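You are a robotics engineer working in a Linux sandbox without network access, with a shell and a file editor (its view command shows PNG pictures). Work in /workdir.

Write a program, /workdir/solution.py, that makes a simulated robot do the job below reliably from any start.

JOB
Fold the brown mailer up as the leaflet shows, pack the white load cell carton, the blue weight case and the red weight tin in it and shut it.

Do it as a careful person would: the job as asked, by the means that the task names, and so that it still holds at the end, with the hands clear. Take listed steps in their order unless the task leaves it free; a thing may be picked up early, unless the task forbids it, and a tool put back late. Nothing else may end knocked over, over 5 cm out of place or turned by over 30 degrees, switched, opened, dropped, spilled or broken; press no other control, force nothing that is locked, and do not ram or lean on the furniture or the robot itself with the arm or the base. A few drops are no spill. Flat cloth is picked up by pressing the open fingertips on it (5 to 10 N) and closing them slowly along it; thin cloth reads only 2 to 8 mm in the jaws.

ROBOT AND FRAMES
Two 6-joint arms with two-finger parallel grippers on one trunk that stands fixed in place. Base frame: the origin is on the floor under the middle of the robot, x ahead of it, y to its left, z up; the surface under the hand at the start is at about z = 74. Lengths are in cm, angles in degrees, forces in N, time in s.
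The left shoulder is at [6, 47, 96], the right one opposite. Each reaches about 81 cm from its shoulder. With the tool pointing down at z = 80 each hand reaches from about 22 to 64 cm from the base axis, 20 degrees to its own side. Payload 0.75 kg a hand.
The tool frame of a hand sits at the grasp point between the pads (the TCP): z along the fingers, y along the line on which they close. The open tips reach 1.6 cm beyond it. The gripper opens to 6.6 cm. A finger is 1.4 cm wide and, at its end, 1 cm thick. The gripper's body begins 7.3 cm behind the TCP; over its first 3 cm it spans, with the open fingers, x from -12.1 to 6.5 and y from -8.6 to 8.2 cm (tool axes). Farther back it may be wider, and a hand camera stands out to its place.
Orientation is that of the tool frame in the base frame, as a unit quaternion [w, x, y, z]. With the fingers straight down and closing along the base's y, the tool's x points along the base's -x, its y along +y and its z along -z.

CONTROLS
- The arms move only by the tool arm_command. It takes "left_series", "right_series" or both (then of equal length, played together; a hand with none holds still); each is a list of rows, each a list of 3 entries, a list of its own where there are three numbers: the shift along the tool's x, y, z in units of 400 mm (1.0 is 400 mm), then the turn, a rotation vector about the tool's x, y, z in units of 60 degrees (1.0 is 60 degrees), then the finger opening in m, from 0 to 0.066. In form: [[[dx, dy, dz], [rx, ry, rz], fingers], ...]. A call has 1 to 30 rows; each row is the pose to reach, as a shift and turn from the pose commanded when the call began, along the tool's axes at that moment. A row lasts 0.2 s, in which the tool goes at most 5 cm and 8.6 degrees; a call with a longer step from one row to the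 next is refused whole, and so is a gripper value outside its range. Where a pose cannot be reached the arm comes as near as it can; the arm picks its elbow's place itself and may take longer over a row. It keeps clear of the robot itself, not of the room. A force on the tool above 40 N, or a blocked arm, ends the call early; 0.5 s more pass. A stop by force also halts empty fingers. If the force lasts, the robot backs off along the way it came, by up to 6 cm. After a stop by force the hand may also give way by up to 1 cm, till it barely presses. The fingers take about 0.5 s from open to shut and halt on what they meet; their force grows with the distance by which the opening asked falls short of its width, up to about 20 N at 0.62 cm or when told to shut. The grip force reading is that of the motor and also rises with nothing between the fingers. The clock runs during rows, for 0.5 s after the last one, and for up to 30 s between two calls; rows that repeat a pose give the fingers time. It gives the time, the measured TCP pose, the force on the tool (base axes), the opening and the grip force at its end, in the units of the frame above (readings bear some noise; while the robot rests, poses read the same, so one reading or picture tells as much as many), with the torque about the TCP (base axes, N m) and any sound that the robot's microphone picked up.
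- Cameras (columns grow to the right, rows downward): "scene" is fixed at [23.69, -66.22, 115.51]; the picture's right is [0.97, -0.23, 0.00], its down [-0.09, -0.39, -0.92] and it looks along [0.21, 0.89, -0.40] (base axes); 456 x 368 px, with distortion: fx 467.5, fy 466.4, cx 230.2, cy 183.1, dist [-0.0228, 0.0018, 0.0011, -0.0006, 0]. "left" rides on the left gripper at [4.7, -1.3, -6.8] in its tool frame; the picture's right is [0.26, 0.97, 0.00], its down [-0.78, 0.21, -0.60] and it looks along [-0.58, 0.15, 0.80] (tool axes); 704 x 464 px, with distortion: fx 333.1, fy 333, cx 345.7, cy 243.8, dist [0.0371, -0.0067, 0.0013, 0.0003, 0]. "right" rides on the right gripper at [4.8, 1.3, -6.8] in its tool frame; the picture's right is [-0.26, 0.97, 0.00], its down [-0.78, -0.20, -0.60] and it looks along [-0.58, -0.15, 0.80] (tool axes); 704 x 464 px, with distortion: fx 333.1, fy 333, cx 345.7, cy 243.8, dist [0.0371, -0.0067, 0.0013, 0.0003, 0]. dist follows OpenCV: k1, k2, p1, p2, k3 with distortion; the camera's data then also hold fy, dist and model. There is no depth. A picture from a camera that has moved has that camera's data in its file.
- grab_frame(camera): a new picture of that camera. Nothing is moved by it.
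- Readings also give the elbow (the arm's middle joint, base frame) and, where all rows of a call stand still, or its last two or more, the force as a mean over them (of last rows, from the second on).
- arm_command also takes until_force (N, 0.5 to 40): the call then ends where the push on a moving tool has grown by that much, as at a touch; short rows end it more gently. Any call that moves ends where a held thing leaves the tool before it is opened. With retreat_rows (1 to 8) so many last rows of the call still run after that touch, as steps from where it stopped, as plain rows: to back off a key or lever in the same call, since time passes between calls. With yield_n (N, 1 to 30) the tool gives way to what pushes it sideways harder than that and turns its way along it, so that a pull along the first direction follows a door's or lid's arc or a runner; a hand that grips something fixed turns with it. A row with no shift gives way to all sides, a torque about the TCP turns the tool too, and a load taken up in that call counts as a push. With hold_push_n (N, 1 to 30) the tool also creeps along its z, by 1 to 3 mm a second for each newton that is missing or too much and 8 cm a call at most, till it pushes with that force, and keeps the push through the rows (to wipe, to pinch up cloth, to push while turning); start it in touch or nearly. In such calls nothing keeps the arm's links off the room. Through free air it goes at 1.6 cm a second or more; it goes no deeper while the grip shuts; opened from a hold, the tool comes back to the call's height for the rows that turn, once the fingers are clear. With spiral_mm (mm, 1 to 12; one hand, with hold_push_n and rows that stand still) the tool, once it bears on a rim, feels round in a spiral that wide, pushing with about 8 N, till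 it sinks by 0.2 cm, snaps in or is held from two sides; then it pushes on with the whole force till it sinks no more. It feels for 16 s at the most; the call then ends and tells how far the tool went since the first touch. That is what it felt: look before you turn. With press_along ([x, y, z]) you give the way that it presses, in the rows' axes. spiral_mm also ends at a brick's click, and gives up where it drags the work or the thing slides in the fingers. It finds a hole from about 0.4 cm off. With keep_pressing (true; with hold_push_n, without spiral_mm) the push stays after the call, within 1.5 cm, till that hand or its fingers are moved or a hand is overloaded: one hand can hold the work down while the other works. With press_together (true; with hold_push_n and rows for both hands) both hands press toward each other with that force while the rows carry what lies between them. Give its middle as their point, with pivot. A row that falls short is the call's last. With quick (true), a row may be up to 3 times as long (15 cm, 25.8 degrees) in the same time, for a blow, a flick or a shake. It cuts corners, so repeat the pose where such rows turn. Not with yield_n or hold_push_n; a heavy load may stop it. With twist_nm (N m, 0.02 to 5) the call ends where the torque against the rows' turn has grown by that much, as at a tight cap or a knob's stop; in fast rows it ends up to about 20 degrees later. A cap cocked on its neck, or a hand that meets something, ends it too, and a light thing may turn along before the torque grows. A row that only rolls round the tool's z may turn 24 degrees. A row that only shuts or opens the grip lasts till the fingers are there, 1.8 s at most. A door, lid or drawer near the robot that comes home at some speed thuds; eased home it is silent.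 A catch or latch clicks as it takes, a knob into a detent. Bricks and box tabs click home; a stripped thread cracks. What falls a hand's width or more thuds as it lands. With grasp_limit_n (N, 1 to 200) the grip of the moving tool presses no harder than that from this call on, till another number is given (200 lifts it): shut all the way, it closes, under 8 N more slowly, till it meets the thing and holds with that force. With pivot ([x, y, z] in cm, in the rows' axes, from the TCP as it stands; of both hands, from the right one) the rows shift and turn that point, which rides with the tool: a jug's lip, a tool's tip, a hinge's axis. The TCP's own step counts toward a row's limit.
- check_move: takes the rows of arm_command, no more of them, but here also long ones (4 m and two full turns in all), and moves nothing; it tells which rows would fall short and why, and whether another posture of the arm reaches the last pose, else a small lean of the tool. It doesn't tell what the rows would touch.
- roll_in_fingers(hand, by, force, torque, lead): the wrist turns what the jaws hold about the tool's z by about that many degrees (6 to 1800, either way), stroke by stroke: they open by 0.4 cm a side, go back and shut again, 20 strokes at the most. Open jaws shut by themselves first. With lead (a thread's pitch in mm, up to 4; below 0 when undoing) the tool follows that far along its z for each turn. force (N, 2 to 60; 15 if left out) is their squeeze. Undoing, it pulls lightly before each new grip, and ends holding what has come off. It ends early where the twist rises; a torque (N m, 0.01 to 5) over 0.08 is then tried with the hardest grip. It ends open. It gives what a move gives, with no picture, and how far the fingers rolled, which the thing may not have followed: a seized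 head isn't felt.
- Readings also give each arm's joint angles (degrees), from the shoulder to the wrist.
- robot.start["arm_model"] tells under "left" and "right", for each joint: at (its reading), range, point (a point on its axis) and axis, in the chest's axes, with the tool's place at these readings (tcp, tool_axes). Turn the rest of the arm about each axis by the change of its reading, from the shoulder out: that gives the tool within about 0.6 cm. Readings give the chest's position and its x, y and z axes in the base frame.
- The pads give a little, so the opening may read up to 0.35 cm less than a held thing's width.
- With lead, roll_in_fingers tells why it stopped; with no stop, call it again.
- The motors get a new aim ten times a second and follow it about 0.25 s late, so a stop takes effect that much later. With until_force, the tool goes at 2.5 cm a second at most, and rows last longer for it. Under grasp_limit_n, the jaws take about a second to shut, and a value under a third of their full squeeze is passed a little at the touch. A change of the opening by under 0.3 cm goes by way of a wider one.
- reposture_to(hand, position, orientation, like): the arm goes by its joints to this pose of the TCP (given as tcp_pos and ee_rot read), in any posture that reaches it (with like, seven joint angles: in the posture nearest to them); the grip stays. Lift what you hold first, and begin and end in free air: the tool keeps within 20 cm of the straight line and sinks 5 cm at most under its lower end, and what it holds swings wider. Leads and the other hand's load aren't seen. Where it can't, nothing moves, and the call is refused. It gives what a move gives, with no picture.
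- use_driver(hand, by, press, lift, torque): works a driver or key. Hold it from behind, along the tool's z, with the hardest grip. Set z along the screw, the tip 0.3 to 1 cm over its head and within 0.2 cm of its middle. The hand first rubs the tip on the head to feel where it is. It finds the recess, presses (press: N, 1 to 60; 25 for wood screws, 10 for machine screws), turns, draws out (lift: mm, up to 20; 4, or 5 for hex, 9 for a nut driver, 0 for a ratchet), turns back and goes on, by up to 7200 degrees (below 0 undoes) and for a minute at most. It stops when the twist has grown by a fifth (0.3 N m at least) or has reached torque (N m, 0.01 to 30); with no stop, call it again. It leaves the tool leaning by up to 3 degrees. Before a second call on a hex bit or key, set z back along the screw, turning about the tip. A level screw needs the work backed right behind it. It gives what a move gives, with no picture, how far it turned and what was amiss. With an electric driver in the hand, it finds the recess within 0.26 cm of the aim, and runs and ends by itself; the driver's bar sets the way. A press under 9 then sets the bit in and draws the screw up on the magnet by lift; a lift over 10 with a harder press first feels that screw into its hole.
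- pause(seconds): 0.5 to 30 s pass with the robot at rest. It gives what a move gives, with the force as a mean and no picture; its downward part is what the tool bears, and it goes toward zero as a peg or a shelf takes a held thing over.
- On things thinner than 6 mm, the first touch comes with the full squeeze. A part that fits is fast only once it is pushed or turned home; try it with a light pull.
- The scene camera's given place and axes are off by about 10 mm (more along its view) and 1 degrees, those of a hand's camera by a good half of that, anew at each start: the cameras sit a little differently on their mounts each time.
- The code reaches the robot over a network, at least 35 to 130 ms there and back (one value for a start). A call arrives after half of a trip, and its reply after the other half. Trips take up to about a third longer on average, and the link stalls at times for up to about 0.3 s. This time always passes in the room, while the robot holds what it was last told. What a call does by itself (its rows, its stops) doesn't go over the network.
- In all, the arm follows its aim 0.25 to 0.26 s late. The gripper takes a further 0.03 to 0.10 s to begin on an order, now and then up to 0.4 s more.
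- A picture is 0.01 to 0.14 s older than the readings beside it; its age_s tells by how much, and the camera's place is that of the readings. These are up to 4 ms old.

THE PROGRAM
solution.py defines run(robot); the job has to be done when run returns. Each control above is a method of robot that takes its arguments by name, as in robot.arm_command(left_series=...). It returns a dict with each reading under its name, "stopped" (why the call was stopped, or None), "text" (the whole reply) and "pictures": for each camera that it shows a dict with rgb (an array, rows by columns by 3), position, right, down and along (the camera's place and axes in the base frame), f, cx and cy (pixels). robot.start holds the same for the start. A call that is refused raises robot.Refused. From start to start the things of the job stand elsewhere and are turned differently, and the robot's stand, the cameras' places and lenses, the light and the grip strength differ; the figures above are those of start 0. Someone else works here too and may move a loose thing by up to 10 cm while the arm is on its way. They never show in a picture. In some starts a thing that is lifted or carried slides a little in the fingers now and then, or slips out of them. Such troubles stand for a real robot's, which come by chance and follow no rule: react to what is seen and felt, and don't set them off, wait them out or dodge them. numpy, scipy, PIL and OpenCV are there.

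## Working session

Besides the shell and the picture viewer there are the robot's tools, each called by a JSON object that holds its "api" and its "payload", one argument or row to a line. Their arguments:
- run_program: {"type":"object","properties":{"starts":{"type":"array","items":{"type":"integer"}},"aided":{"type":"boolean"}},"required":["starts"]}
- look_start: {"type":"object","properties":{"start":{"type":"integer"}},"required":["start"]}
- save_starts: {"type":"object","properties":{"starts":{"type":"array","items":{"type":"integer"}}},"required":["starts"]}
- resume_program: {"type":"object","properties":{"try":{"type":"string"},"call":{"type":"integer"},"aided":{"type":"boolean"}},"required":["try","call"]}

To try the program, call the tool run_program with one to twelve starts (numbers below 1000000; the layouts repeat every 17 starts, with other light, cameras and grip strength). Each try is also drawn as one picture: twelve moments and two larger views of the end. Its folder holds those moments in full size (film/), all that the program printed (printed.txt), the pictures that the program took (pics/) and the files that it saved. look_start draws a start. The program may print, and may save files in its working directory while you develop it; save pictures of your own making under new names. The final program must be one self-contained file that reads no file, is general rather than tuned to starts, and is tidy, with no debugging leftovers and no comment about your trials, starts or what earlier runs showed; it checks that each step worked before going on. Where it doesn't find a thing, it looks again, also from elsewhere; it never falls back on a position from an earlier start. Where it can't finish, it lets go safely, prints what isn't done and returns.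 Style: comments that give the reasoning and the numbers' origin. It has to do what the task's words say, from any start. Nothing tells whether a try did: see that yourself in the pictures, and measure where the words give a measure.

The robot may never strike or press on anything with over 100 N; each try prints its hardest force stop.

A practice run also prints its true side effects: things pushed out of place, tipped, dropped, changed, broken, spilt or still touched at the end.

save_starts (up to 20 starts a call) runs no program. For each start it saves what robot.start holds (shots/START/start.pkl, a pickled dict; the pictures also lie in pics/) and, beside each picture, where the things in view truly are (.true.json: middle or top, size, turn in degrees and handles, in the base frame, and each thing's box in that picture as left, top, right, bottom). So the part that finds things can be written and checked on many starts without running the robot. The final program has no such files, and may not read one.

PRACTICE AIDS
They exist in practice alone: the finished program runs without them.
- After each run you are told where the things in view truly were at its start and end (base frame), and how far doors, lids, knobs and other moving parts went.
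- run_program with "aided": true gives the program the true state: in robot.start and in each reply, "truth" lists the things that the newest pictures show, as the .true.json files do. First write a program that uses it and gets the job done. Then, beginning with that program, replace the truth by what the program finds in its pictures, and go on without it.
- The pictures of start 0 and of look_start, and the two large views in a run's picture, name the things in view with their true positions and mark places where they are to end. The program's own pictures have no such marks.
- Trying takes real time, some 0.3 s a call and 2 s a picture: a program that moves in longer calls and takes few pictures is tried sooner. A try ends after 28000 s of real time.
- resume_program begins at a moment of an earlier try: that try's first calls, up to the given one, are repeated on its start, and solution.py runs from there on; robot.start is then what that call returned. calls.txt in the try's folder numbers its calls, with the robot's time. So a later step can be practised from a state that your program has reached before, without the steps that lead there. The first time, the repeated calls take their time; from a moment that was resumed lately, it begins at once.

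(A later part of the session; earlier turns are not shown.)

```bash
cd /workdir; cat src/30_mailer.py src/40_space.py src/55_table.py
```

```text
# ---------------------------------------------------------------------------------------------- the mailer

# The mailer's frame lies on the table under the middle of its floor, with X towards the lid and Y to the
# left. Panels are given as they lie in the flat blank; the sizes are the blank's own, measured in pictures.
CARD = 0.3
Panel = namedtuple('Panel', 'parent hinge axis outline')


def blank_panels():
    def mirrored(half):
        return half + [(x, -y) for x, y in half[::-1]]

    ear = [(5.9, 8.5), (5.9, 13.2), (6.3, 13.65), (9.6, 13.65), (11.0, 11.05), (11.15, 8.5)]
    table = {  # name: parent, a point on the crease, the way outward from it, outline
        'base': (None, (0, 0), (1, 0), mirrored([(-5.65, 8.82), (5.65, 8.82)])),
        'front': ('base', (-5.65, 0), (-1, 0), mirrored([(-5.65, 8.5), (-11.35, 8.5)])),
        'back': ('base', (5.65, 0), (1, 0), mirrored([(5.65, 8.5), (11.42, 8.5)])),
        'lid': ('back', (11.42, 0), (1, 0), mirrored([(11.42, 7.7), (22.35, 7.7)])),
        'tuck': ('lid', (22.35, 0), (1, 0),
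                 mirrored([(22.35, 7.25), (25.3, 7.25), (26.2, 7.07), (26.93, 6.58), (27.42, 5.85), (27.6, 4.95)]))}
    for hand in HANDS:
        for name, (parent, y, outline) in {
                'front ear': ('front', 8.5, [(-x, y) for x, y in ear]),
                'back ear': ('back', 8.5, ear),
                'outer': ('base', 8.82, [(-5.78, 8.82), (-5.78, 14.65), (5.78, 14.65), (5.78, 8.82)]),
                'top': (hand + ' outer', 14.65, [(-5.35, 14.65), (-5.35, 15.3), (5.35, 15.3), (5.35, 14.65)]),
                'inner': (hand + ' top', 15.3, [(-5.35, 15.3), (-5.05, 20.78), (5.05, 20.78), (5.35, 15.3)]),
                'wing': ('lid', 7.7, [(11.7, 7.7), (11.75, 8.35), (12.1, 9.1), (12.7, 10.05), (14.2, 11.3),
                                      (16.25, 12.55), (20.0, 12.55), (21.75, 7.7)])}.items():
            s = SIDE[hand]
            table[f'{hand} {name}'] = (parent, (0, s * y), (0, s), [(a, s * b) for a, b in outline])
    return {name: Panel(parent, vec(*hinge, CARD / 2), np.cross(vec(*outward, 0), EZ), np.array(outline, float))
            for name, (parent, hinge, outward, outline) in table.items()}


PANELS = blank_panels()
CREASES = list(PANELS)[1:]
BLANK_CENTRE = vec(5.3, 0, 0)  # of its area; no corner lies more than 23.2 from it


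def frames(angles):
    """For each panel, the pose that takes its points from the flat blank to the mailer folded so."""
    result = {'base': np.eye(4)}
    for name in CREASES:
        parent, hinge, axis, _ = PANELS[name]
        R = turn(axis * angles.get(name, 0))
        result[name] = result[parent] @ pose(hinge - R @ hinge, R)
    return result


def along_outline(outline, spacing):
    """Points round a polygon, and the direction of the edge at each."""
    points, directions = [], []
    for a, b in zip(outline, np.roll(outline, -1, 0)):
        count = max(1, round(np.linalg.norm(b - a) / spacing))
        points += [a + (b - a) * (k + 0.5) / count for k in range(count)]
        directions += [unit(b - a)] * count
    return np.array(points), np.array(directions)


def cover(outline, heights, spacing=0.8):
    """Points spread over a polygon at each of the heights."""
    grid = itertools.product(*[np.arange(low, high, spacing) for low, high in zip(outline.min(0), outline.max(0))])
    inside = [p for p in grid if cv2.pointPolygonTest(outline.astype(np.float32), p, False) > 0]
    points = np.vstack([outline, along_outline(outline, spacing)[0], *inside])
    return np.vstack([np.c_[points, np.full(len(points), z)] for z in heights])


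PANEL_POINTS = {name: cover(panel.outline, [CARD / 2]) for name, panel in PANELS.items()}


class Mailer:
    """Where the mailer is believed to be, and how far each crease is folded (inward counts up)."""

    def __init__(self, place):
        self.place = vec(*place)
        self.angles = dict.fromkeys(CREASES, 0.0)

    @property
    def state(self):
        return np.r_[self.place, list(self.angles.values())]

    @state.setter
    def state(self, values):
        self.place, self.angles = values[:3], dict(zip(CREASES, values[3:]))

    def guess(self, changes):
        return np.r_[self.place, list({**self.angles, **changes}.values())]

    @property
    def pose(self):
        return flat_pose(*self.place)

    def at(self, p, R=np.eye(3)):
        return self.pose @ pose(p, R)

    def frames(self, changes=None):
        """The panels' poses in the base frame, with some creases at other angles if wanted."""
        M = self.pose
        return {name: M @ F for name, F in frames({**self.angles, **(changes or {})}).items()}

    def points(self, changes=None):
        return np.vstack([apply(F, PANEL_POINTS[name]) for name, F in self.frames(changes).items()])


# ---------------------------------------------------------------------------------------------- free space

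# Rows of x, y, z and radius in the tips' frame: balls that cover one finger (y from its pad), and the rest
# of the hand: the jaws' rail, the block that reaches to x = -11.7, the camera and the wrist.
FINGER_BALLS = np.array([(0, 0.45, -0.6, 0.75)] + [(s * x, y, z, r) for s in (1, -1) for x, y, z, r in (
    (0.5, 0.5, -1.8, 0.7), (0.9, 0.75, -3.2, 0.9), (1.2, 1.05, -4.8, 1.15), (1.5, 1.25, -6.8, 1.45))])
BODY_BALLS = np.array([(-9.2, 0, -12.9, 3.1), (-5.5, 0, -13.2, 2.3), (5.0, 0, -9.8, 2.5)]
                      + [(x, y, -10.3, 2.1) for x in (-1.2, 1.2) for y in (-6, -3, 0, 3, 6)]
                      + [(0, 0, z, 3.9) for z in (-14.5, -18, -21.6)])
FOREARM_RADIUS = 3.5
SELF_MARGIN = 2.0  # the robot itself refuses to come closer to its other arm or its stand
STAND_FRONT, STAND_TOP = 18.0, 83.0
FAR_LIMIT = 65.0  # the arms work short of the table's far side, where tall things such as the leaflet stand


def arm_balls(arm, q, grip, cargo=()):
    """The centres (postures, balls, 3) and radii of balls round the hand, its cargo and the forearm."""
    fingers = FINGER_BALLS + vec(0, grip / 2, 0, 0)
    balls = np.vstack([BODY_BALLS, fingers, fingers * vec(1, -1, 1, 1), *cargo])
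    L = links(arm.hand, np.atleast_2d(q) + arm.offset)
    hand = balls[:, :3] @ L.tip[:, :3, :3].transpose(0, 2, 1) + L.tip[:, None, :3, 3]
    wrist, elbow = L.origins[:, 3:4], L.origins[:, 2:3]
    forearm = wrist + (elbow - wrist) * steps(0, 1, 7)[:, None]
    return apply(arm.base, np.concatenate([hand, forearm], 1)), np.r_[balls[:, 3], [FOREARM_RADIUS] * 7]


class Space:
    """The room that one arm has among the obstacles' points and beside the other arm."""

    def __init__(self, arm, other, points, grip, cargo=()):
        self.arm, self.grip, self.cargo = arm, grip, cargo
        self.tree = cKDTree(np.vstack([points[points[:, 2] > TABLE + 0.45], (0, 0, 0)]))  # flat card counts as table
        centres, self.other_radii = arm_balls(other, other.q, other.grip)
        self.other_centres = centres[0]

    def clearance(self, q, touching=()):
        """The least clearance at each posture; three degrees from a joint's end count as one cm.

        touching names what the fingers are meant to meet: the 'table', 'things' or both.
        """
        centres, radii = arm_balls(self.arm, q, self.grip, self.cargo)
        x, z = centres[..., 0], centres[..., 2]
        rooms = {'things': self.tree.query(centres, distance_upper_bound=9)[0] - CARD / 2, 'table': z - TABLE - CARD}
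        for kind in touching:
            rooms[kind][:, len(BODY_BALLS):-7] = 9
        room = np.minimum(*rooms.values())
        other = cdist(centres.reshape(-1, 3), self.other_centres) - self.other_radii
        stand = np.hypot(np.maximum(x - STAND_FRONT, 0), np.maximum(z - STAND_TOP, 0))
        robot = np.minimum(other.min(1).reshape(x.shape), stand) - SELF_MARGIN
        room = np.minimum.reduce([room, robot, FAR_LIMIT + (z - TABLE) / 4 - x]) - radii
        # With the wrist sharply bent, the hand's block can meet its own forearm.
        own = np.linalg.norm(centres[:, :1] - centres[:, -7:], axis=-1).min(1) - radii[0] - FOREARM_RADIUS
        # Its base and upper arm are taken as an upright post of 9 cm radius at the shoulder.
        post = np.hypot(x - 6, centres[..., 1] - 47 * SIDE[self.arm.hand]) - 9 - SELF_MARGIN - radii
        return np.minimum.reduce([room.min(1), own, post[:, :-7].min(1), joint_margin(np.atleast_2d(q)) / 3])

    def stride(self, qa, qb, pace=3.5):
        """Postures from qa to qb by the joints, close enough to be rows."""
        tips = self.arm.place(np.vstack([qa, steps(qa, qb, 6)]))
        distance, angle = np.max([gap(A, B) for A, B in zip(tips, tips[1:])], 0) * 6
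        return steps(qa, qb, math.ceil(max(distance / pace, angle / 7.2, 0.1)))

    def route(self, goal, rng, margin=2.0):
        """Corners of a clear way to the goal: the shortest through raised and random postures, or None."""
        ends = [self.arm.q, goal]
        nodes = list(ends)
        for q in ends:
            T = self.arm.place(q)
            nodes += [self.arm.joints(shift(0, 0, up) @ T @ shift(0, 0, -back))
                      for up, back in ((4, 0), (9, 0), (16, 0), (0, 4), (4, 8))]
        for spread in (10, 20, 35):
            bases = np.array(nodes[:12])[rng.integers(12, size=(2, 150))]
            samples = bases[0] + (bases[1] - bases[0]) * rng.random((150, 1))
            samples += rng.normal(size=(150, 6)) * spread * vec(0.7, 0.7, 0.7, 1, 1, 1.3)
            nodes += list(samples[self.clearance(samples) > margin + 1][:30])
            # A leg may be as tight as its ends are: the way begins and ends close to the work.
            needs = np.minimum(self.clearance(np.array(nodes)) - 0.15, margin)
            cost = cdist(*[np.array(nodes) * vec(1, 1, 0.8, 0.4, 0.5, 0.4)] * 2) + 6
            cost *= 1 + (margin - np.minimum.outer(needs, needs)) / 2
            barred = np.flatnonzero(needs[2:] < 0.8) + 2
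            cost[barred], cost[:, barred] = 0, 0
            checked = set()
            for _ in range(120):
                after = dijkstra(cost, indices=1, return_predecessors=True)[1]
                if after[0] < 0:
                    break
                chain = [0]
                while chain[-1] != 1:
                    chain.append(after[chain[-1]])
                for a, b in set(zip(chain, chain[1:])) - checked:
                    leg = self.stride(nodes[a], nodes[b], 1.2)
                    done = np.linalg.norm(self.arm.place(leg)[:, :3, 3] - self.arm.place(
                        np.array([nodes[a], nodes[b]]))[:, None, :3, 3], axis=-1)
                    if (self.clearance(leg) < np.minimum((needs[[a, b], None] + done / 8).min(0), margin)).any():
                        cost[a, b] = cost[b, a] = 0
                        break
                    checked.add((a, b))
                else:
                    return [nodes[k] for k in chain]
        return None


# ---------------------------------------------------------------------------------------------- the table

ITEM_HEIGHT = 1.7
BEARINGS = np.array([cos_sin(angle) for angle in range(0, 360, 10)])
FINGER_CORNERS = np.array([(x * wide, y * thick, -back) for back, wide, thick in ((0, 0.7, 0.9), (2, 1.3, 1.0))
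                           for x in (-1, 1) for y in (-1, 1)])

Grip = namedtuple('Grip', 'pose width lean skew')  # the hand's pose in the item's frame


def support(R, normal):
    """How far from a plane with this normal the tips' frame lies when the shut fingers, turned by R, touch it."""
    return -(FINGER_CORNERS @ R.T @ normal).min()


class Item:
    """One of the things to pack, and where it was last seen: x, y and the heading of its length."""

    def __init__(self, name, colour, length, width, rounding, slot):
        self.name, self.colour, self.length, self.width, self.slot = name, colour, length, width, slot
        self.outline = np.sign(BEARINGS.round(3)) * (vec(length, width) / 2 - rounding) + BEARINGS * rounding
        self.headings = range(0, 360, 15 if length == width else 180)  # turns that make no difference
        self.packed_by = length if length < 6 else width  # the span that leaves the fingers room in the box
        self.place, self.level = None, 0.0  # level: how far above the table it stands

    def pose(self):
        return shift(0, 0, self.level) @ flat_pose(*self.place)

    def prism(self, low=0.0, high=ITEM_HEIGHT):
        return np.vstack([np.c_[self.outline, np.full(len(self.outline), z)] for z in (low, high)])

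    def points(self):
        return apply(self.pose(), cover(cv2.convexHull(self.outline.astype(np.float32))[:, 0], (0.6, 1.5), 0.7))

    def grips(self, most_lean, skews=(0,)):
        """Ways to hold it through its middle. The hand leans about the closing line, so the pads stay flat.

        A long thing that lies across the line of reach may have to be taken askew.
        """
        spans = [(0, self.width)] + [(90, self.length)] * (self.width < self.length < 6)
        grips = []
        for (across, width), heading, skew, lean in itertools.product(
                spans, self.headings, skews if self.length > 6 else (0,), range(-most_lean, most_lean + 1, 6)):
            R = turn(EZ * (across + heading + skew)) @ tool(0, lean, 180)
            depth = (ITEM_HEIGHT / 2 - support(R, EZ) - 0.2) / -R[2, 2]  # the tips stay 0.2 above the ground
            grips.append(Grip(pose(EZ * ITEM_HEIGHT / 2 + R[:, 2] * depth, R), width, abs(lean), abs(skew)))
        return grips

    def cargo(self, grip):
        """Balls that cover it, in the frame of the tips that hold it."""
        centres = apply(inv(grip.pose), np.c_[self.outline[::3] * 0.8, np.full(12, ITEM_HEIGHT / 2)])
        return [np.c_[centres, np.full(12, 1.0)]]

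    def candidates(self, view):
        """The places of all blobs in the view that have this item's colour and size, each with its misfit."""
        mask = cv2.morphologyEx((getattr(view, self.colour) > 0.5).astype(np.uint8), cv2.MORPH_CLOSE, np.ones((3, 3)))
        prism = self.prism(self.level + 0.1, self.level + ITEM_HEIGHT)
        for contour in cv2.findContours(mask, cv2.RETR_LIST, cv2.CHAIN_APPROX_SIMPLE)[0]:
            hull = cv2.convexHull(contour)
            footprint = view.ground(hull[:, 0], TABLE + self.level + ITEM_HEIGHT * 0.7)[:, :2].astype(np.float32)
            distance = np.linalg.norm(np.r_[footprint.mean(0), TABLE] - view.camera[:3, 3])
            if distance > 55 or not 0.55 < cv2.contourArea(footprint) / (self.length * self.width) < 2:
                continue
            # All three have a white top or label, which tape rolls and spacers lack.
            inside = cv2.fillConvexPoly(np.zeros_like(mask), hull, 1)
            if view.white[inside > 0].mean() < (0.75 if self.colour == 'white' else 0.12):
                continue
            if self.colour == 'white' and (view.red + view.blue)[cv2.dilate(inside, np.ones((7, 7))) > 0].mean() > 0.08:
                continue
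            centre, sides, angle = cv2.minAreaRect(footprint)
            extents = (hull[:, 0] @ BEARINGS.T).max(0) + 0.5

            def misfits(place):
                reach = (view.project(apply(flat_pose(*place), prism)) @ BEARINGS.T).max(0)
                return (reach - extents) * distance / view.lens[0, 0]

            fit = least_squares(misfits, (*centre, angle + 90 * (sides[0] < sides[1])), loss='soft_l1', f_scale=0.2,
                                x_scale=(1, 1, 15))
            yield math.sqrt((fit.fun ** 2).mean()), fit.x

    def locate(self, views):
        """Take the place that fits best; a true sighting fits to 0.3 cm. Returns whether there was one."""
        found = [pair for view in views for pair in self.candidates(view) if pair[0] < 0.3]
        if found:
            self.place = min(found, key=lambda pair: pair[0])[1]
        return bool(found)


class Table:
    """Whatever else stands on the table: a block of cells that count as solid until a camera sees through them."""

    LOW, HIGH, LEVELS = (20, -62), (66, 62), (0.5, 2.0, 3.5, 5.0, 6.5)

    def __init__(self):
        self.cells = np.stack(np.meshgrid(*map(np.arange, self.LOW, self.HIGH), indexing='ij'), -1)
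        self.mat = np.zeros(self.cells.shape[:2], bool)
        self.solid = np.ones((len(self.LEVELS), *self.mat.shape), bool)

    def carve(self, view):
        """Free the cells through which the view shows the mat, as far as it is sharp enough for small parts."""
        clear = cv2.erode(cv2.dilate(view.mat, np.ones((3, 3))), np.ones((9, 9)))  # grain goes, small parts grow
        near = np.linalg.norm(self.cells - view.camera[:2, 3], axis=-1) < 42
        self.mat |= view.level(view.mat, self.LOW, self.HIGH, 1) > 0.9
        for solid, z in zip(self.solid, self.LEVELS):
            solid &= ~near | (view.level(clear, self.LOW, self.HIGH, 1, TABLE + z) < 0.9)

    def vacate(self, points):
        """Free the cells under a thing that is kept track of by itself."""
        self.solid[:, cKDTree(points[:, :2]).query(self.cells)[0] < 2.5] = False

    @property
    def edge(self):
        """The x of the mat's near edge."""
        return self.LOW[0] + np.argmax(self.mat.sum(1) > 25)

    def points(self):
        standing = np.logical_and.accumulate(self.solid) & (self.cells[..., 0] > self.edge + 1)
        return np.vstack([np.c_[self.cells[solid], np.full(solid.sum(), TABLE + z)]
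                          for solid, z in zip(standing, self.LEVELS)])
```

```bash
cd /workdir; cat src/60_worker.py src/70_carry.py
```

```text
# ---------------------------------------------------------------------------------------------- moving and looking

STAND_BY = {hand: pose((33, 45 * SIDE[hand], 102), tool(-15 * SIDE[hand])) for hand in HANDS}
Hold = namedtuple('Hold', 'hand pose force tip')


class Worker(Hands):
    """Moves the hands about the table, and keeps track of what lies on it."""

    def __init__(self, robot):
        super().__init__(robot)
        self.rng = np.random.default_rng(0)
        self.table, self.mailer = Table(), None
        # Sizes as measured in pictures; the slots in the box leave room for the fingers and the lid's flaps.
        self.items = [Item('white load cell carton', 'white', 8.8, 3.4, 0.05, (0.4, 3.55, 0)),
                      Item('blue weight case', 'blue', 5.6, 4.4, 0.5, (2.6, -2.5, 90)),
                      Item('red weight tin', 'red', 4.4, 4.4, 2.2, (-2.3, -2.7, 0))]
        self.outcomes = [{}]  # what may have become of the creases since the last look, the likeliest first
        self.slack = dict.fromkeys(CREASES, 0.01)  # how far each crease may move while others are worked
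        self.mounts, self.sightings, self.rests = {}, [], []
        self.held = None  # the hand that keeps the mailer from sliding

    def space(self, hand, grip=None, changes=None, cargo=(), without=None):
        points = [self.table.points()]
        points += [item.points() for item in self.items if item.place is not None and item is not without]
        if self.mailer:
            points += [self.mailer.points(outcome) for outcome in ([changes] if changes else self.outcomes)]
        arm = self.arm[hand]
        return Space(arm, self.arm[OTHER[hand]], np.vstack(points), arm.grip if grip is None else grip, cargo)

    def fly(self, hand, T, grip=None, cargo=(), pace=3.5):
        """Go to T through free air; the jaws take their new opening on the way."""
        self.release(hand)
        if hand in self.unsure:
            self.anchor(hand)
        arm = self.arm[hand]
        grip = arm.grip if grip is None else grip
        space = self.space(hand, max(grip, arm.grip, self.width(hand)), cargo=cargo)
        corners = space.route(arm.joints(T), self.rng)
        if corners is None:
            raise Snag(f'the {hand} hand has no clear way')
        path = np.vstack([space.stride(a, b, pace) for a, b in zip(corners, corners[1:])])
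        arm.bias *= 0.5
        return self.play({hand: [Row(P, grip) for P in arm.place(path)] + [Row(T, grip)]}, free=True)

    def stand_by(self, *hands):
        for hand in hands:
            if gap(self.aim(hand), STAND_BY[hand])[0] > 1:
                self.fly(hand, STAND_BY[hand])

    def rise(self, hand, height, pace=1.5):
        return self.move(hand, shift(0, 0, height) @ self.aim(hand), pace=pace)

    def roomiest(self, hand, options, stages):
        """The option that leaves the hand's body most room; a stage is (an option's pose, grip, changed creases)."""
        room = np.min([self.space(hand, grip, changes).clearance(
            self.arm[hand].joints(np.array([pose_of(option) for option in options])), ('table', 'things'))
            for pose_of, grip, changes in stages], 0)
        return options[int(np.argmax(np.minimum(room, 2.5)))]

    def touch(self, hand, T, force):
        """Lower the fingertips on a level surface expected at T and press. Returns the pose at which they rest."""
        self.move(hand, shift(0, 0, 0.7) @ T, rest=1, free=True)
        for _ in range(3):
            # 3 N sink a free hand by a third of a cm or so; one that stays higher has met the surface.
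            self.move(hand, T, pace=0.3, rest=1, load=-3 * EZ)
            above = self.tip(hand)[2, 3] - T[2, 3]
            T = shift(0, 0, above) @ T
            if above > 0.6:
                raise Snag(f'something lies under the {hand} hand')
            if above > -0.12:
                break
        # The last bit of the way has to lead down, or the joints' friction would be allowed for the wrong way.
        self.arm[hand].q = self.arm[hand].joints(shift(0, 0, 0.2) @ T)
        self.move(hand, T, pace=0.1, rest=2, load=-force * EZ)
        return T

    def hold(self, hand, spot, R, force, *names):
        """Press the mailer on the table at that spot, and see how it lies now."""
        T = self.mailer.at((*spot, CARD + support(R, EZ)), R)
        if not (self.held and self.held.hand == hand and gap(self.held.pose, T)[0] < 2 > gap(self.held.pose, T)[1] / 5):
            self.release(*HANDS)
            if self.space(hand, 0).clearance(self.arm[hand].joints(shift(0, 0, 5) @ T))[0] < 2:
                self.stand_by(OTHER[hand])
            self.fly(hand, shift(0, 0, 5) @ T, 0)
            self.held = Hold(hand, self.touch(hand, T, force), force, self.tip(hand)[:3, 3])
            self.confirm(*names)
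        self.held = self.held._replace(force=force)

    def release(self, *hands):
        if self.held and self.held.hand in hands:
            hand, self.held = self.held.hand, None
            if self.width(hand) > 0.5:
                self.jaws(hand, 2.5)
            self.move(hand, self.aim(hand) @ shift(0, 0, -1.5), self.aim(hand) @ shift(0, 0, -7), pace=1.5)

    def picture(self, hand):
        view = View(self.robot.grab_frame(camera=hand)['pictures'][hand], self.arm[hand])
        view.grip = self.width(hand)
        return view

    def viewpoints(self, hand, target, distances, tilt, count=600):
        """Postures with room round them from which the camera sees the target just above the fingertips."""
        arm = self.arm[hand]
        sight = unit(arm.mount[:3, :3] @ vec(0, -0.3, 1))
        aiming = turn(unit(np.cross(sight, EZ)) * math.degrees(math.acos(sight[2])))
        poses = []
        for yaw, lean, towards, distance in self.rng.uniform((-180, 0, -180, distances[0]),
                                                             (180, 1, 180, distances[1]), (count, 4)):
            R = tool(yaw, tilt * math.sqrt(lean), towards)
            poses.append(pose(target - distance * R[:, 2], R @ aiming) @ shift(*-arm.mount[:3, 3]))
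        q = arm.joints(np.array(poses))
        q = q[self.space(hand, 6.6).clearance(q) > 2.5]
        return q[np.argsort(abs(q - arm.q).max(1))]

    def view_from(self, hand, q):
        self.fly(hand, self.arm[hand].place(q), 6.6)
        return self.picture(hand)

    def glance(self, spot, hands=HANDS, distances=(34, 42), tilt=25):
        """A view of that spot on the table, steeply from above if an arm can get there."""
        for steepness in (tilt, tilt + 15, tilt + 30):
            for hand in sorted(hands, key=lambda hand: -SIDE[hand] * spot[1]):
                postures = self.viewpoints(hand, vec(*spot[:2], TABLE), distances, steepness)
                if len(postures):
                    return self.view_from(hand, postures[0])
        raise Snag('no camera gets a view of that spot')

    def best_view(self, hands, doubt, wanted):
        """The view that promises to bring the doubts about the mailer closest to what is wanted."""
        guess, choices = Mailer(self.mailer.place), []
        states = [self.mailer.guess(self.outcomes[0]) - doubt * k * (np.arange(len(doubt)) > 2) for k in (0, 1)]
        guess.state = states[0]
        centre = (guess.points().min(0) + guess.points().max(0)) / 2
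        for hand in hands:
            arm, other = self.arm[hand], self.arm[OTHER[hand]]
            postures = self.viewpoints(hand, centre, (26, 38), 50)
            for q in postures[:90:3]:
                eye = Eye(self.lens, self.size, arm.place(q) @ arm.mount)
                hidden = sum(eye.shadow(centres[0], radii) for centres, radii in
                             (arm_balls(arm, q, 6.6), arm_balls(other, other.q, other.grip)))
                cost = abs(q - arm.q).max() / 150
                for guess.state in states:
                    uv, _, by_state, by_camera = silhouette(eye, guess)
                    behind = eye.ground(uv)[:, 0]  # the card shows against the mat only
                    rows = np.c_[by_state, by_camera][(sample(hidden, uv) == 0) & (behind > self.table.edge)
                                                      & (behind < FAR_LIMIT)]
                    cost += np.log1p((doubts(rows.T @ rows / 3 ** 2, doubt) / wanted) ** 2).sum() / 2
                choices.append((cost, hand, q))
        if not choices:
            raise Snag('no camera gets a view of the mailer')
        return self.view_from(*min(choices, key=lambda choice: choice[0])[1:])

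    def look(self, *names):
        """Find where the mailer lies and which outcome came about; the named creases are wanted to 4 degrees."""
        mailer, views = self.mailer, []
        hands = [OTHER[self.held.hand]] if self.held else HANDS
        moved = {name for outcome in self.outcomes for name in outcome}
        self.slack.update(dict.fromkeys(moved, 4.0))
        spread = np.r_[1.0, 1.0, 3.0, [12.0 if name in moved else self.slack[name] for name in CREASES]]
        wanted = np.r_[0.2, 0.2, 0.8, [5.0 if name in names else 14.0 for name in CREASES]]
        guesses, doubt = [mailer.guess(outcome) for outcome in self.outcomes], spread
        for _ in range(4):
            views.append(self.best_view(hands, doubt, wanted))
            doubt, share = recognise(mailer, views, guesses, spread)
            if share < 0.66:  # someone has moved it, or a flap is not where it was
                mailer.state = guesses[0]
                regain(mailer, views)
                spread = np.r_[1.5, 1.5, 5.0, np.maximum(spread[3:], np.where(spread[3:] > 1, 12, 2))]
                doubt, share = recognise(mailer, views, [np.r_[mailer.place, g[3:]] for g in guesses], spread)
            if share < 0.66:
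                doubt = spread
            elif (doubt <= wanted).all():
                break
        if share < 0.5:
            mailer.state = guesses[0]
            raise Snag('the mailer cannot be made out')
        self.outcomes = [{}]
        return views

    def confirm(self, *names):
        """Look once more just before acting: someone may have moved the mailer while the arms were on their way."""
        before = self.mailer.pose
        self.look(*names)
        distance, angle = gap(before, self.mailer.pose)
        if distance > 1.5 or angle > 6:
            raise Snag('the mailer has moved')

    def sight(self, view):
        """Note where the camera stood relative to the flat blank, whose outline serves as a calibration target."""
        camera, blank = self.arm[view.hand].place(view.q) @ self.arm[view.hand].mount, Mailer(self.mailer.place)
        for searched in (False, True):
            view.camera = camera
            if searched:
                blank.place = vec(*find_blank(view)[0])
            information, share = fit_outline(blank, [view], blank.state, np.full(len(blank.state), 1e-3),
                                             vec(4, 4, 4, 2, 2, 2), (30, 20, 12, 8, 5, 3, 3))
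            if share > 0.6:
                # Once an arm is roughly calibrated, a blank that shows far from its place has been moved.
                seen = camera @ inv(view.camera) @ blank.pose
                if gap(seen, self.mailer.pose)[0] > 2 and sum(s.hand == view.hand for s in self.sightings) > 2:
                    self.rests.append(vec(*seen[:2, 3], heading_of(seen)))
                floor = np.diag(vec(0.1, 0.1, 0.1, 0.05, 0.05, 0.05) ** 2)
                root = np.linalg.cholesky(np.linalg.inv(np.linalg.inv(information[-6:, -6:] + 0.05 * np.eye(6)) + floor)).T
                self.sightings.append(Sighting(view.hand, view.q, inv(blank.pose) @ view.camera, root, len(self.rests) - 1))
                return

    def gauge(self, count):
        """Calibrate both arms from count views each of the flat blank, from postures as unlike as may be."""
        self.rests.append(self.mailer.place)
        views = []
        for hand in HANDS:
            self.stand_by(OTHER[hand])
            wanted = len(self.sightings) + count
            for _ in range(2 * count):
                postures = self.viewpoints(hand, apply(self.mailer.pose, BLANK_CENTRE), (27, 38), 50)
                if len(self.sightings) == wanted or not len(postures):
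                    break
                earlier = [seen.q for seen in self.sightings + views if seen.hand == hand] or [self.arm[hand].q]
                novelty = cdist(postures, earlier, 'seuclidean', V=vec(1, 1, 1, 4, 2, 12)).min(1)
                travel = abs(postures - self.arm[hand].q).max(1)
                views.append(self.view_from(hand, postures[(novelty - travel / 4).argmax()]))
                self.sight(views[-1])
                self.recalibrate()
        return views

    def recalibrate(self):
        while self.sightings:
            misfits, rests = calibrate(self.arm, self.mounts, self.sightings, self.rests)
            if misfits.max() < 7:  # true sightings miss by 1 to 3 standard deviations
                self.rests, self.mailer.place = rests, rests[-1]
                return
            del self.sightings[misfits.argmax()]

    def survey(self):
        """Find the blank, calibrate the arms on it, and map the table."""
        spots = {'left': [(42, 22), (46, 45)], 'right': [(45, -12), (44, -38), (54, -28)]}
        views = []
        for hand in HANDS:
            self.stand_by(OTHER[hand])
            views += [self.glance(spot, [hand]) for spot in spots[hand]]
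        self.lens, self.size = views[0].lens, views[0].size
        for hand in HANDS:
            self.mounts[hand] = fit_mount([view for view in views if view.hand == hand])
            self.arm[hand].mount = MOUNT[hand] @ twist(self.mounts[hand][0])
        for view in views:
            place, score = find_blank(view)
            if score > 0.3:
                break
        else:
            raise Snag('no flat blank in sight')
        self.mailer = Mailer(place)
        views += self.gauge(6)
        for view in views:
            view.camera = self.arm[view.hand].place(view.q) @ self.arm[view.hand].mount
            self.table.carve(view)
        for thing in [item for item in self.items if item.locate(views)] + [self.mailer]:
            self.table.vacate(thing.points())


# ---------------------------------------------------------------------------------------------- carrying

# Where the mailer is worked on: short of the table's far side while it is flat, then clear of the near edge,
# then where both hands reach into it and round its lid, and last where the left hand reaches behind it.
WORK, FOLD, PACK, SHUT = vec(35.8, 7, 0), vec(41.5, 6.5, 0), vec(33.7, -0.5, 0), vec(35.8, 3, 5)
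LOCKED_WALL = {hand: {f'{hand} {part}': angle for part, angle in (
    ('outer', 90), ('top', 82), ('inner', 97), ('front ear', 90), ('back ear', 90))} for hand in HANDS}
OPEN_BOX = {'front': 85, 'back': 85, 'lid': -48, **LOCKED_WALL['left'], **LOCKED_WALL['right']}


class Carrier(Worker):
    """Picks the items up and puts them down."""

    def find(self, item):
        """Look where it was last seen, then round about (it may have been moved 10 cm), then all over the table."""
        spots = [(x, y) for y in (-12, 12, -34, 36) for x in (38, 52)]
        if item.place is not None:
            spots = [item.place[:2] + step for step in ((0, 0), (-6, -9), (6, 9))] + spots
        for spot in spots:
            view = self.glance(spot, distances=(28, 40))
            if self.spot(item, view):
                return
        item.place = None
        raise Snag(f'the {item.name} is nowhere to be seen')

    def spot(self, item, view):
        """Locate the item in one view, on the table or on the floor of the box."""
        item.level = 0.0
        if not item.locate([view]):
            return False
        if self.packed(item):
            item.level = CARD
            item.locate([view])
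        self.table.vacate(item.points())
        return True

    def packed(self, item):
        """Whether it lies between the walls, clear of where the tuck flap and the wings will come down."""
        if item.place is None:
            return False
        return (abs(apply(inv(self.mailer.pose), item.points())[:, :2]) < (5.35, 7.5)).all()

    def room(self, hand, item, poses, opening):
        """The hand's clearance as it comes down to each of the poses, the item itself apart."""
        q = self.arm[hand].joints(np.vstack([shift(0, 0, up) @ poses for up in (0, 3.5, 7)]))
        return self.space(hand, opening, without=item).clearance(q, ['table']).reshape(3, -1).min(0)

    def plan_carry(self, item, targets, costs, grips, least_room):
        """The hand, grip and target (a pose of the item) that leave most room at least cost, or None."""
        plans = []
        for hand in HANDS:
            at_pick = self.room(hand, item, item.pose() @ [grip.pose for grip in grips], self.opening(item))
            merit = np.minimum(at_pick, 1.5) - [grip.lean / 50 + grip.width / 4 + grip.skew / 15 for grip in grips]
            enough = len(plans) + 12
            for k in [k for k in np.argsort(-merit) if at_pick[k] > -0.1][:40]:
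                at_put = self.room(hand, item, targets @ grips[k].pose, grips[k].width + 0.6)
                turning = abs(self.arm[hand].joints(targets @ grips[k].pose)
                              - self.arm[hand].joints(item.pose() @ grips[k].pose))[:, 5]
                total = merit[k] + np.minimum(at_put, 1.5) + np.minimum(at_put, 0) - costs - turning / 400
                total[at_put < least_room] = -np.inf
                if total.max() > -np.inf:
                    plans.append((total.max(), hand, grips[k], targets[total.argmax()]))
                if len(plans) == enough:
                    break
        return max(plans, key=lambda plan: plan[0])[1:] if plans else None

    def packing_room(self, item, poses):
        """The room that a hand will have to take the item from each of the poses, beside the open box, and pack it."""
        mailer, self.mailer = self.mailer, Mailer(PACK)
        self.mailer.angles.update(OPEN_BOX)
        slot = self.mailer.at((*item.slot[:2], CARD), turn(EZ * item.slot[2]))
        grips = np.array([grip.pose for grip in item.grips(18) if grip.width == item.packed_by])
        rooms = [np.full(len(poses), -9.0)]
        for hand in HANDS:
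            at_put = np.max([self.room(hand, item, slot @ twist((0, 0, spin, 0, 0, 0)) @ grips, item.packed_by + 0.6)
                             for spin in (0, 180)], 0)
            usable = grips[at_put > -0.2]
            rooms += [self.room(hand, item, poses @ grip, self.opening(item))
                      for grip in usable[::max(1, len(usable) // 9)]]
        self.mailer = mailer
        return np.max(rooms, 0)

    def opening(self, item):
        return min(6.6, item.width + 2.8)

    def holds(self, hand, grip):
        slack = 0.4 + grip.skew / 20  # askew, the pads may stay on their edges; they give by up to 0.35
        return grip.width - 0.7 < self.width(hand) < grip.width + slack

    def pick(self, hand, item, grip):
        """Look closely from above, where the arm's errors are the same as at the grip, and take the item."""
        expected, T = item.pose(), item.pose() @ grip.pose
        perches = [shift(0, 0, up) @ T @ shift(back, 0, 0) for up in (8, 11, 14) for back in (3, 1, 0)]
        room = self.space(hand, 6.6).clearance(self.arm[hand].joints(np.array(perches)))
        self.fly(hand, perches[np.minimum(room, 1.5).argmax()], 6.6)
        if not self.spot(item, self.picture(hand)):
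            self.find(item)
        item.place[2] = min((item.place[2] + turn for turn in item.headings) if len(item.headings) == 2 else
                            [heading_of(expected)], key=lambda heading: abs(wrap(heading - heading_of(expected))))
        if gap(expected, item.pose())[0] > 1.2 or gap(expected, item.pose())[1] > 10:
            raise Snag(f'the {item.name} has moved')
        T = item.pose() @ grip.pose
        if gap(self.aim(hand), T)[0] > 16:
            self.fly(hand, shift(0, 0, 8) @ T)
        self.move(hand, shift(0, 0, 7) @ T, shift(0, 0, 2.3) @ T, grip=self.opening(item), rest=1, free=True)
        self.move(hand, T, pace=0.8, rest=1)
        self.jaws(hand, 0)
        if not self.holds(hand, grip):
            self.jaws(hand, self.opening(item))
            raise Snag(f'the fingers missed the {item.name}')

    def carry(self, item, hand, grip, target):
        self.pick(hand, item, grip)
        T, source, item.place = target @ grip.pose, item.place, None
        try:
            kept = (self.rise(hand, 8 if item.level else 3, 1.2) and self.holds(hand, grip)
                    and self.fly(hand, shift(0, 0, 7.5 if target[2, 3] > TABLE else 3) @ T, 0, item.cargo(grip), 2.5)
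                    and self.holds(hand, grip) and self.move(hand, shift(0, 0, 0.6) @ T, pace=1.2, rest=1, free=True)
                    and self.move(hand, T, pace=0.3, rest=1))
        finally:
            under = self.tip(hand) @ inv(grip.pose)
            item.place, item.level = vec(*under[:2, 3], heading_of(under)), target[2, 3] - TABLE
        self.jaws(hand, max(grip.width, self.width(hand)) + 0.6)
        self.rise(hand, 8 if item.level else 5)
        if not kept:
            print(f'The {item.name} slipped out of the fingers; looking for it.')

    def park(self, item, reserved):
        """Put the item down where it is clear of the reserved points, of everything else, and easy to pick up."""
        self.stand_by(*HANDS)
        others = [other.points() for other in self.items if other is not item and other.place is not None]
        taken = cKDTree(np.vstack([self.table.points(), *others])[:, :2])
        barred = cKDTree(reserved[:, :2])
        spots = np.array(list(itertools.product(np.arange(self.table.edge + 4, 60, 1.5), np.arange(-44, 45, 1.5))))
        spots = spots[(np.hypot(spots[:, 0] - 6, abs(spots[:, 1]) - 47) < 57) & (taken.query(spots)[0] > item.width / 2)
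                      & (barred.query(spots)[0] > item.width / 2)]
        targets = np.array([flat_pose(*spot, heading) for spot in spots for heading in range(0, 360, 30)])
        rims = (item.prism()[:36] @ targets[:, :3, :3].transpose(0, 2, 1) + targets[:, None, :3, 3])[..., :2]
        room = np.minimum(taken.query(rims)[0].min(1) - 0.7, barred.query(rims)[0].min(1) - 1.5)
        costs = np.linalg.norm(targets[:, :2, 3] - item.place[:2], axis=1) / 25 - np.minimum(room, 2)
        order = [k for k in np.argsort(costs) if room[k] > 0 and rims[k, :, 0].min() > self.table.edge + 1]
        order = order[:100] + order[100::max(1, len(order) // 200)]
        if order:
            costs[order] -= 2 * np.clip(self.packing_room(item, targets[order]), -1, 1.2)
        plan = order and self.plan_carry(item, targets[order], costs[order], item.grips(36, (0, 14, -14, 28, -28)), 0)
        if not plan:
            raise Snag(f'there is no way to move the {item.name} aside')
        self.carry(item, *plan)

    def pack(self, item):
        """Put it in its slot, or as near to it as the others allow. Far things are first brought nearer."""
        self.stand_by(*HANDS)
        x, y, heading = item.slot
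        others = [other.points() for other in self.items if other is not item and self.packed(other)]
        taken = cKDTree(np.vstack([(0, 0, 0), *others])[:, :2])
        targets, costs = [], []
        for dx, dy in itertools.product((0, -0.3, 0.3, -0.7, 0.7), (0, -0.3, 0.3, -0.7, 0.7)):
            T = self.mailer.at((x + dx, y + dy, CARD), turn(EZ * heading))
            rim = apply(T, item.prism())
            room = min(taken.query(rim[:, :2])[0].min(), *(vec(5.2, 7.3) - abs(apply(inv(self.mailer.pose), rim)[:, :2]).max(0)))
            if room > 0.1:
                targets += [T @ pose((0, 0, 0), turn(EZ * spin)) for spin in item.headings]
                costs += [2.5 * math.hypot(dx, dy) - 3 * min(room, 0.35)] * len(item.headings)
        if not targets:
            raise Snag(f'there is no room in the box for the {item.name}')
        # A finger may brush a wall: the box is light and gives way.
        plan = self.plan_carry(item, np.array(targets), np.array(costs), item.grips(24), -0.45)
        if plan:
            self.carry(item, *plan)
        else:
            self.park(item, np.vstack([self.mailer.points(), apply(self.mailer.pose, cover(BEARINGS * 14, [0]))]))
```

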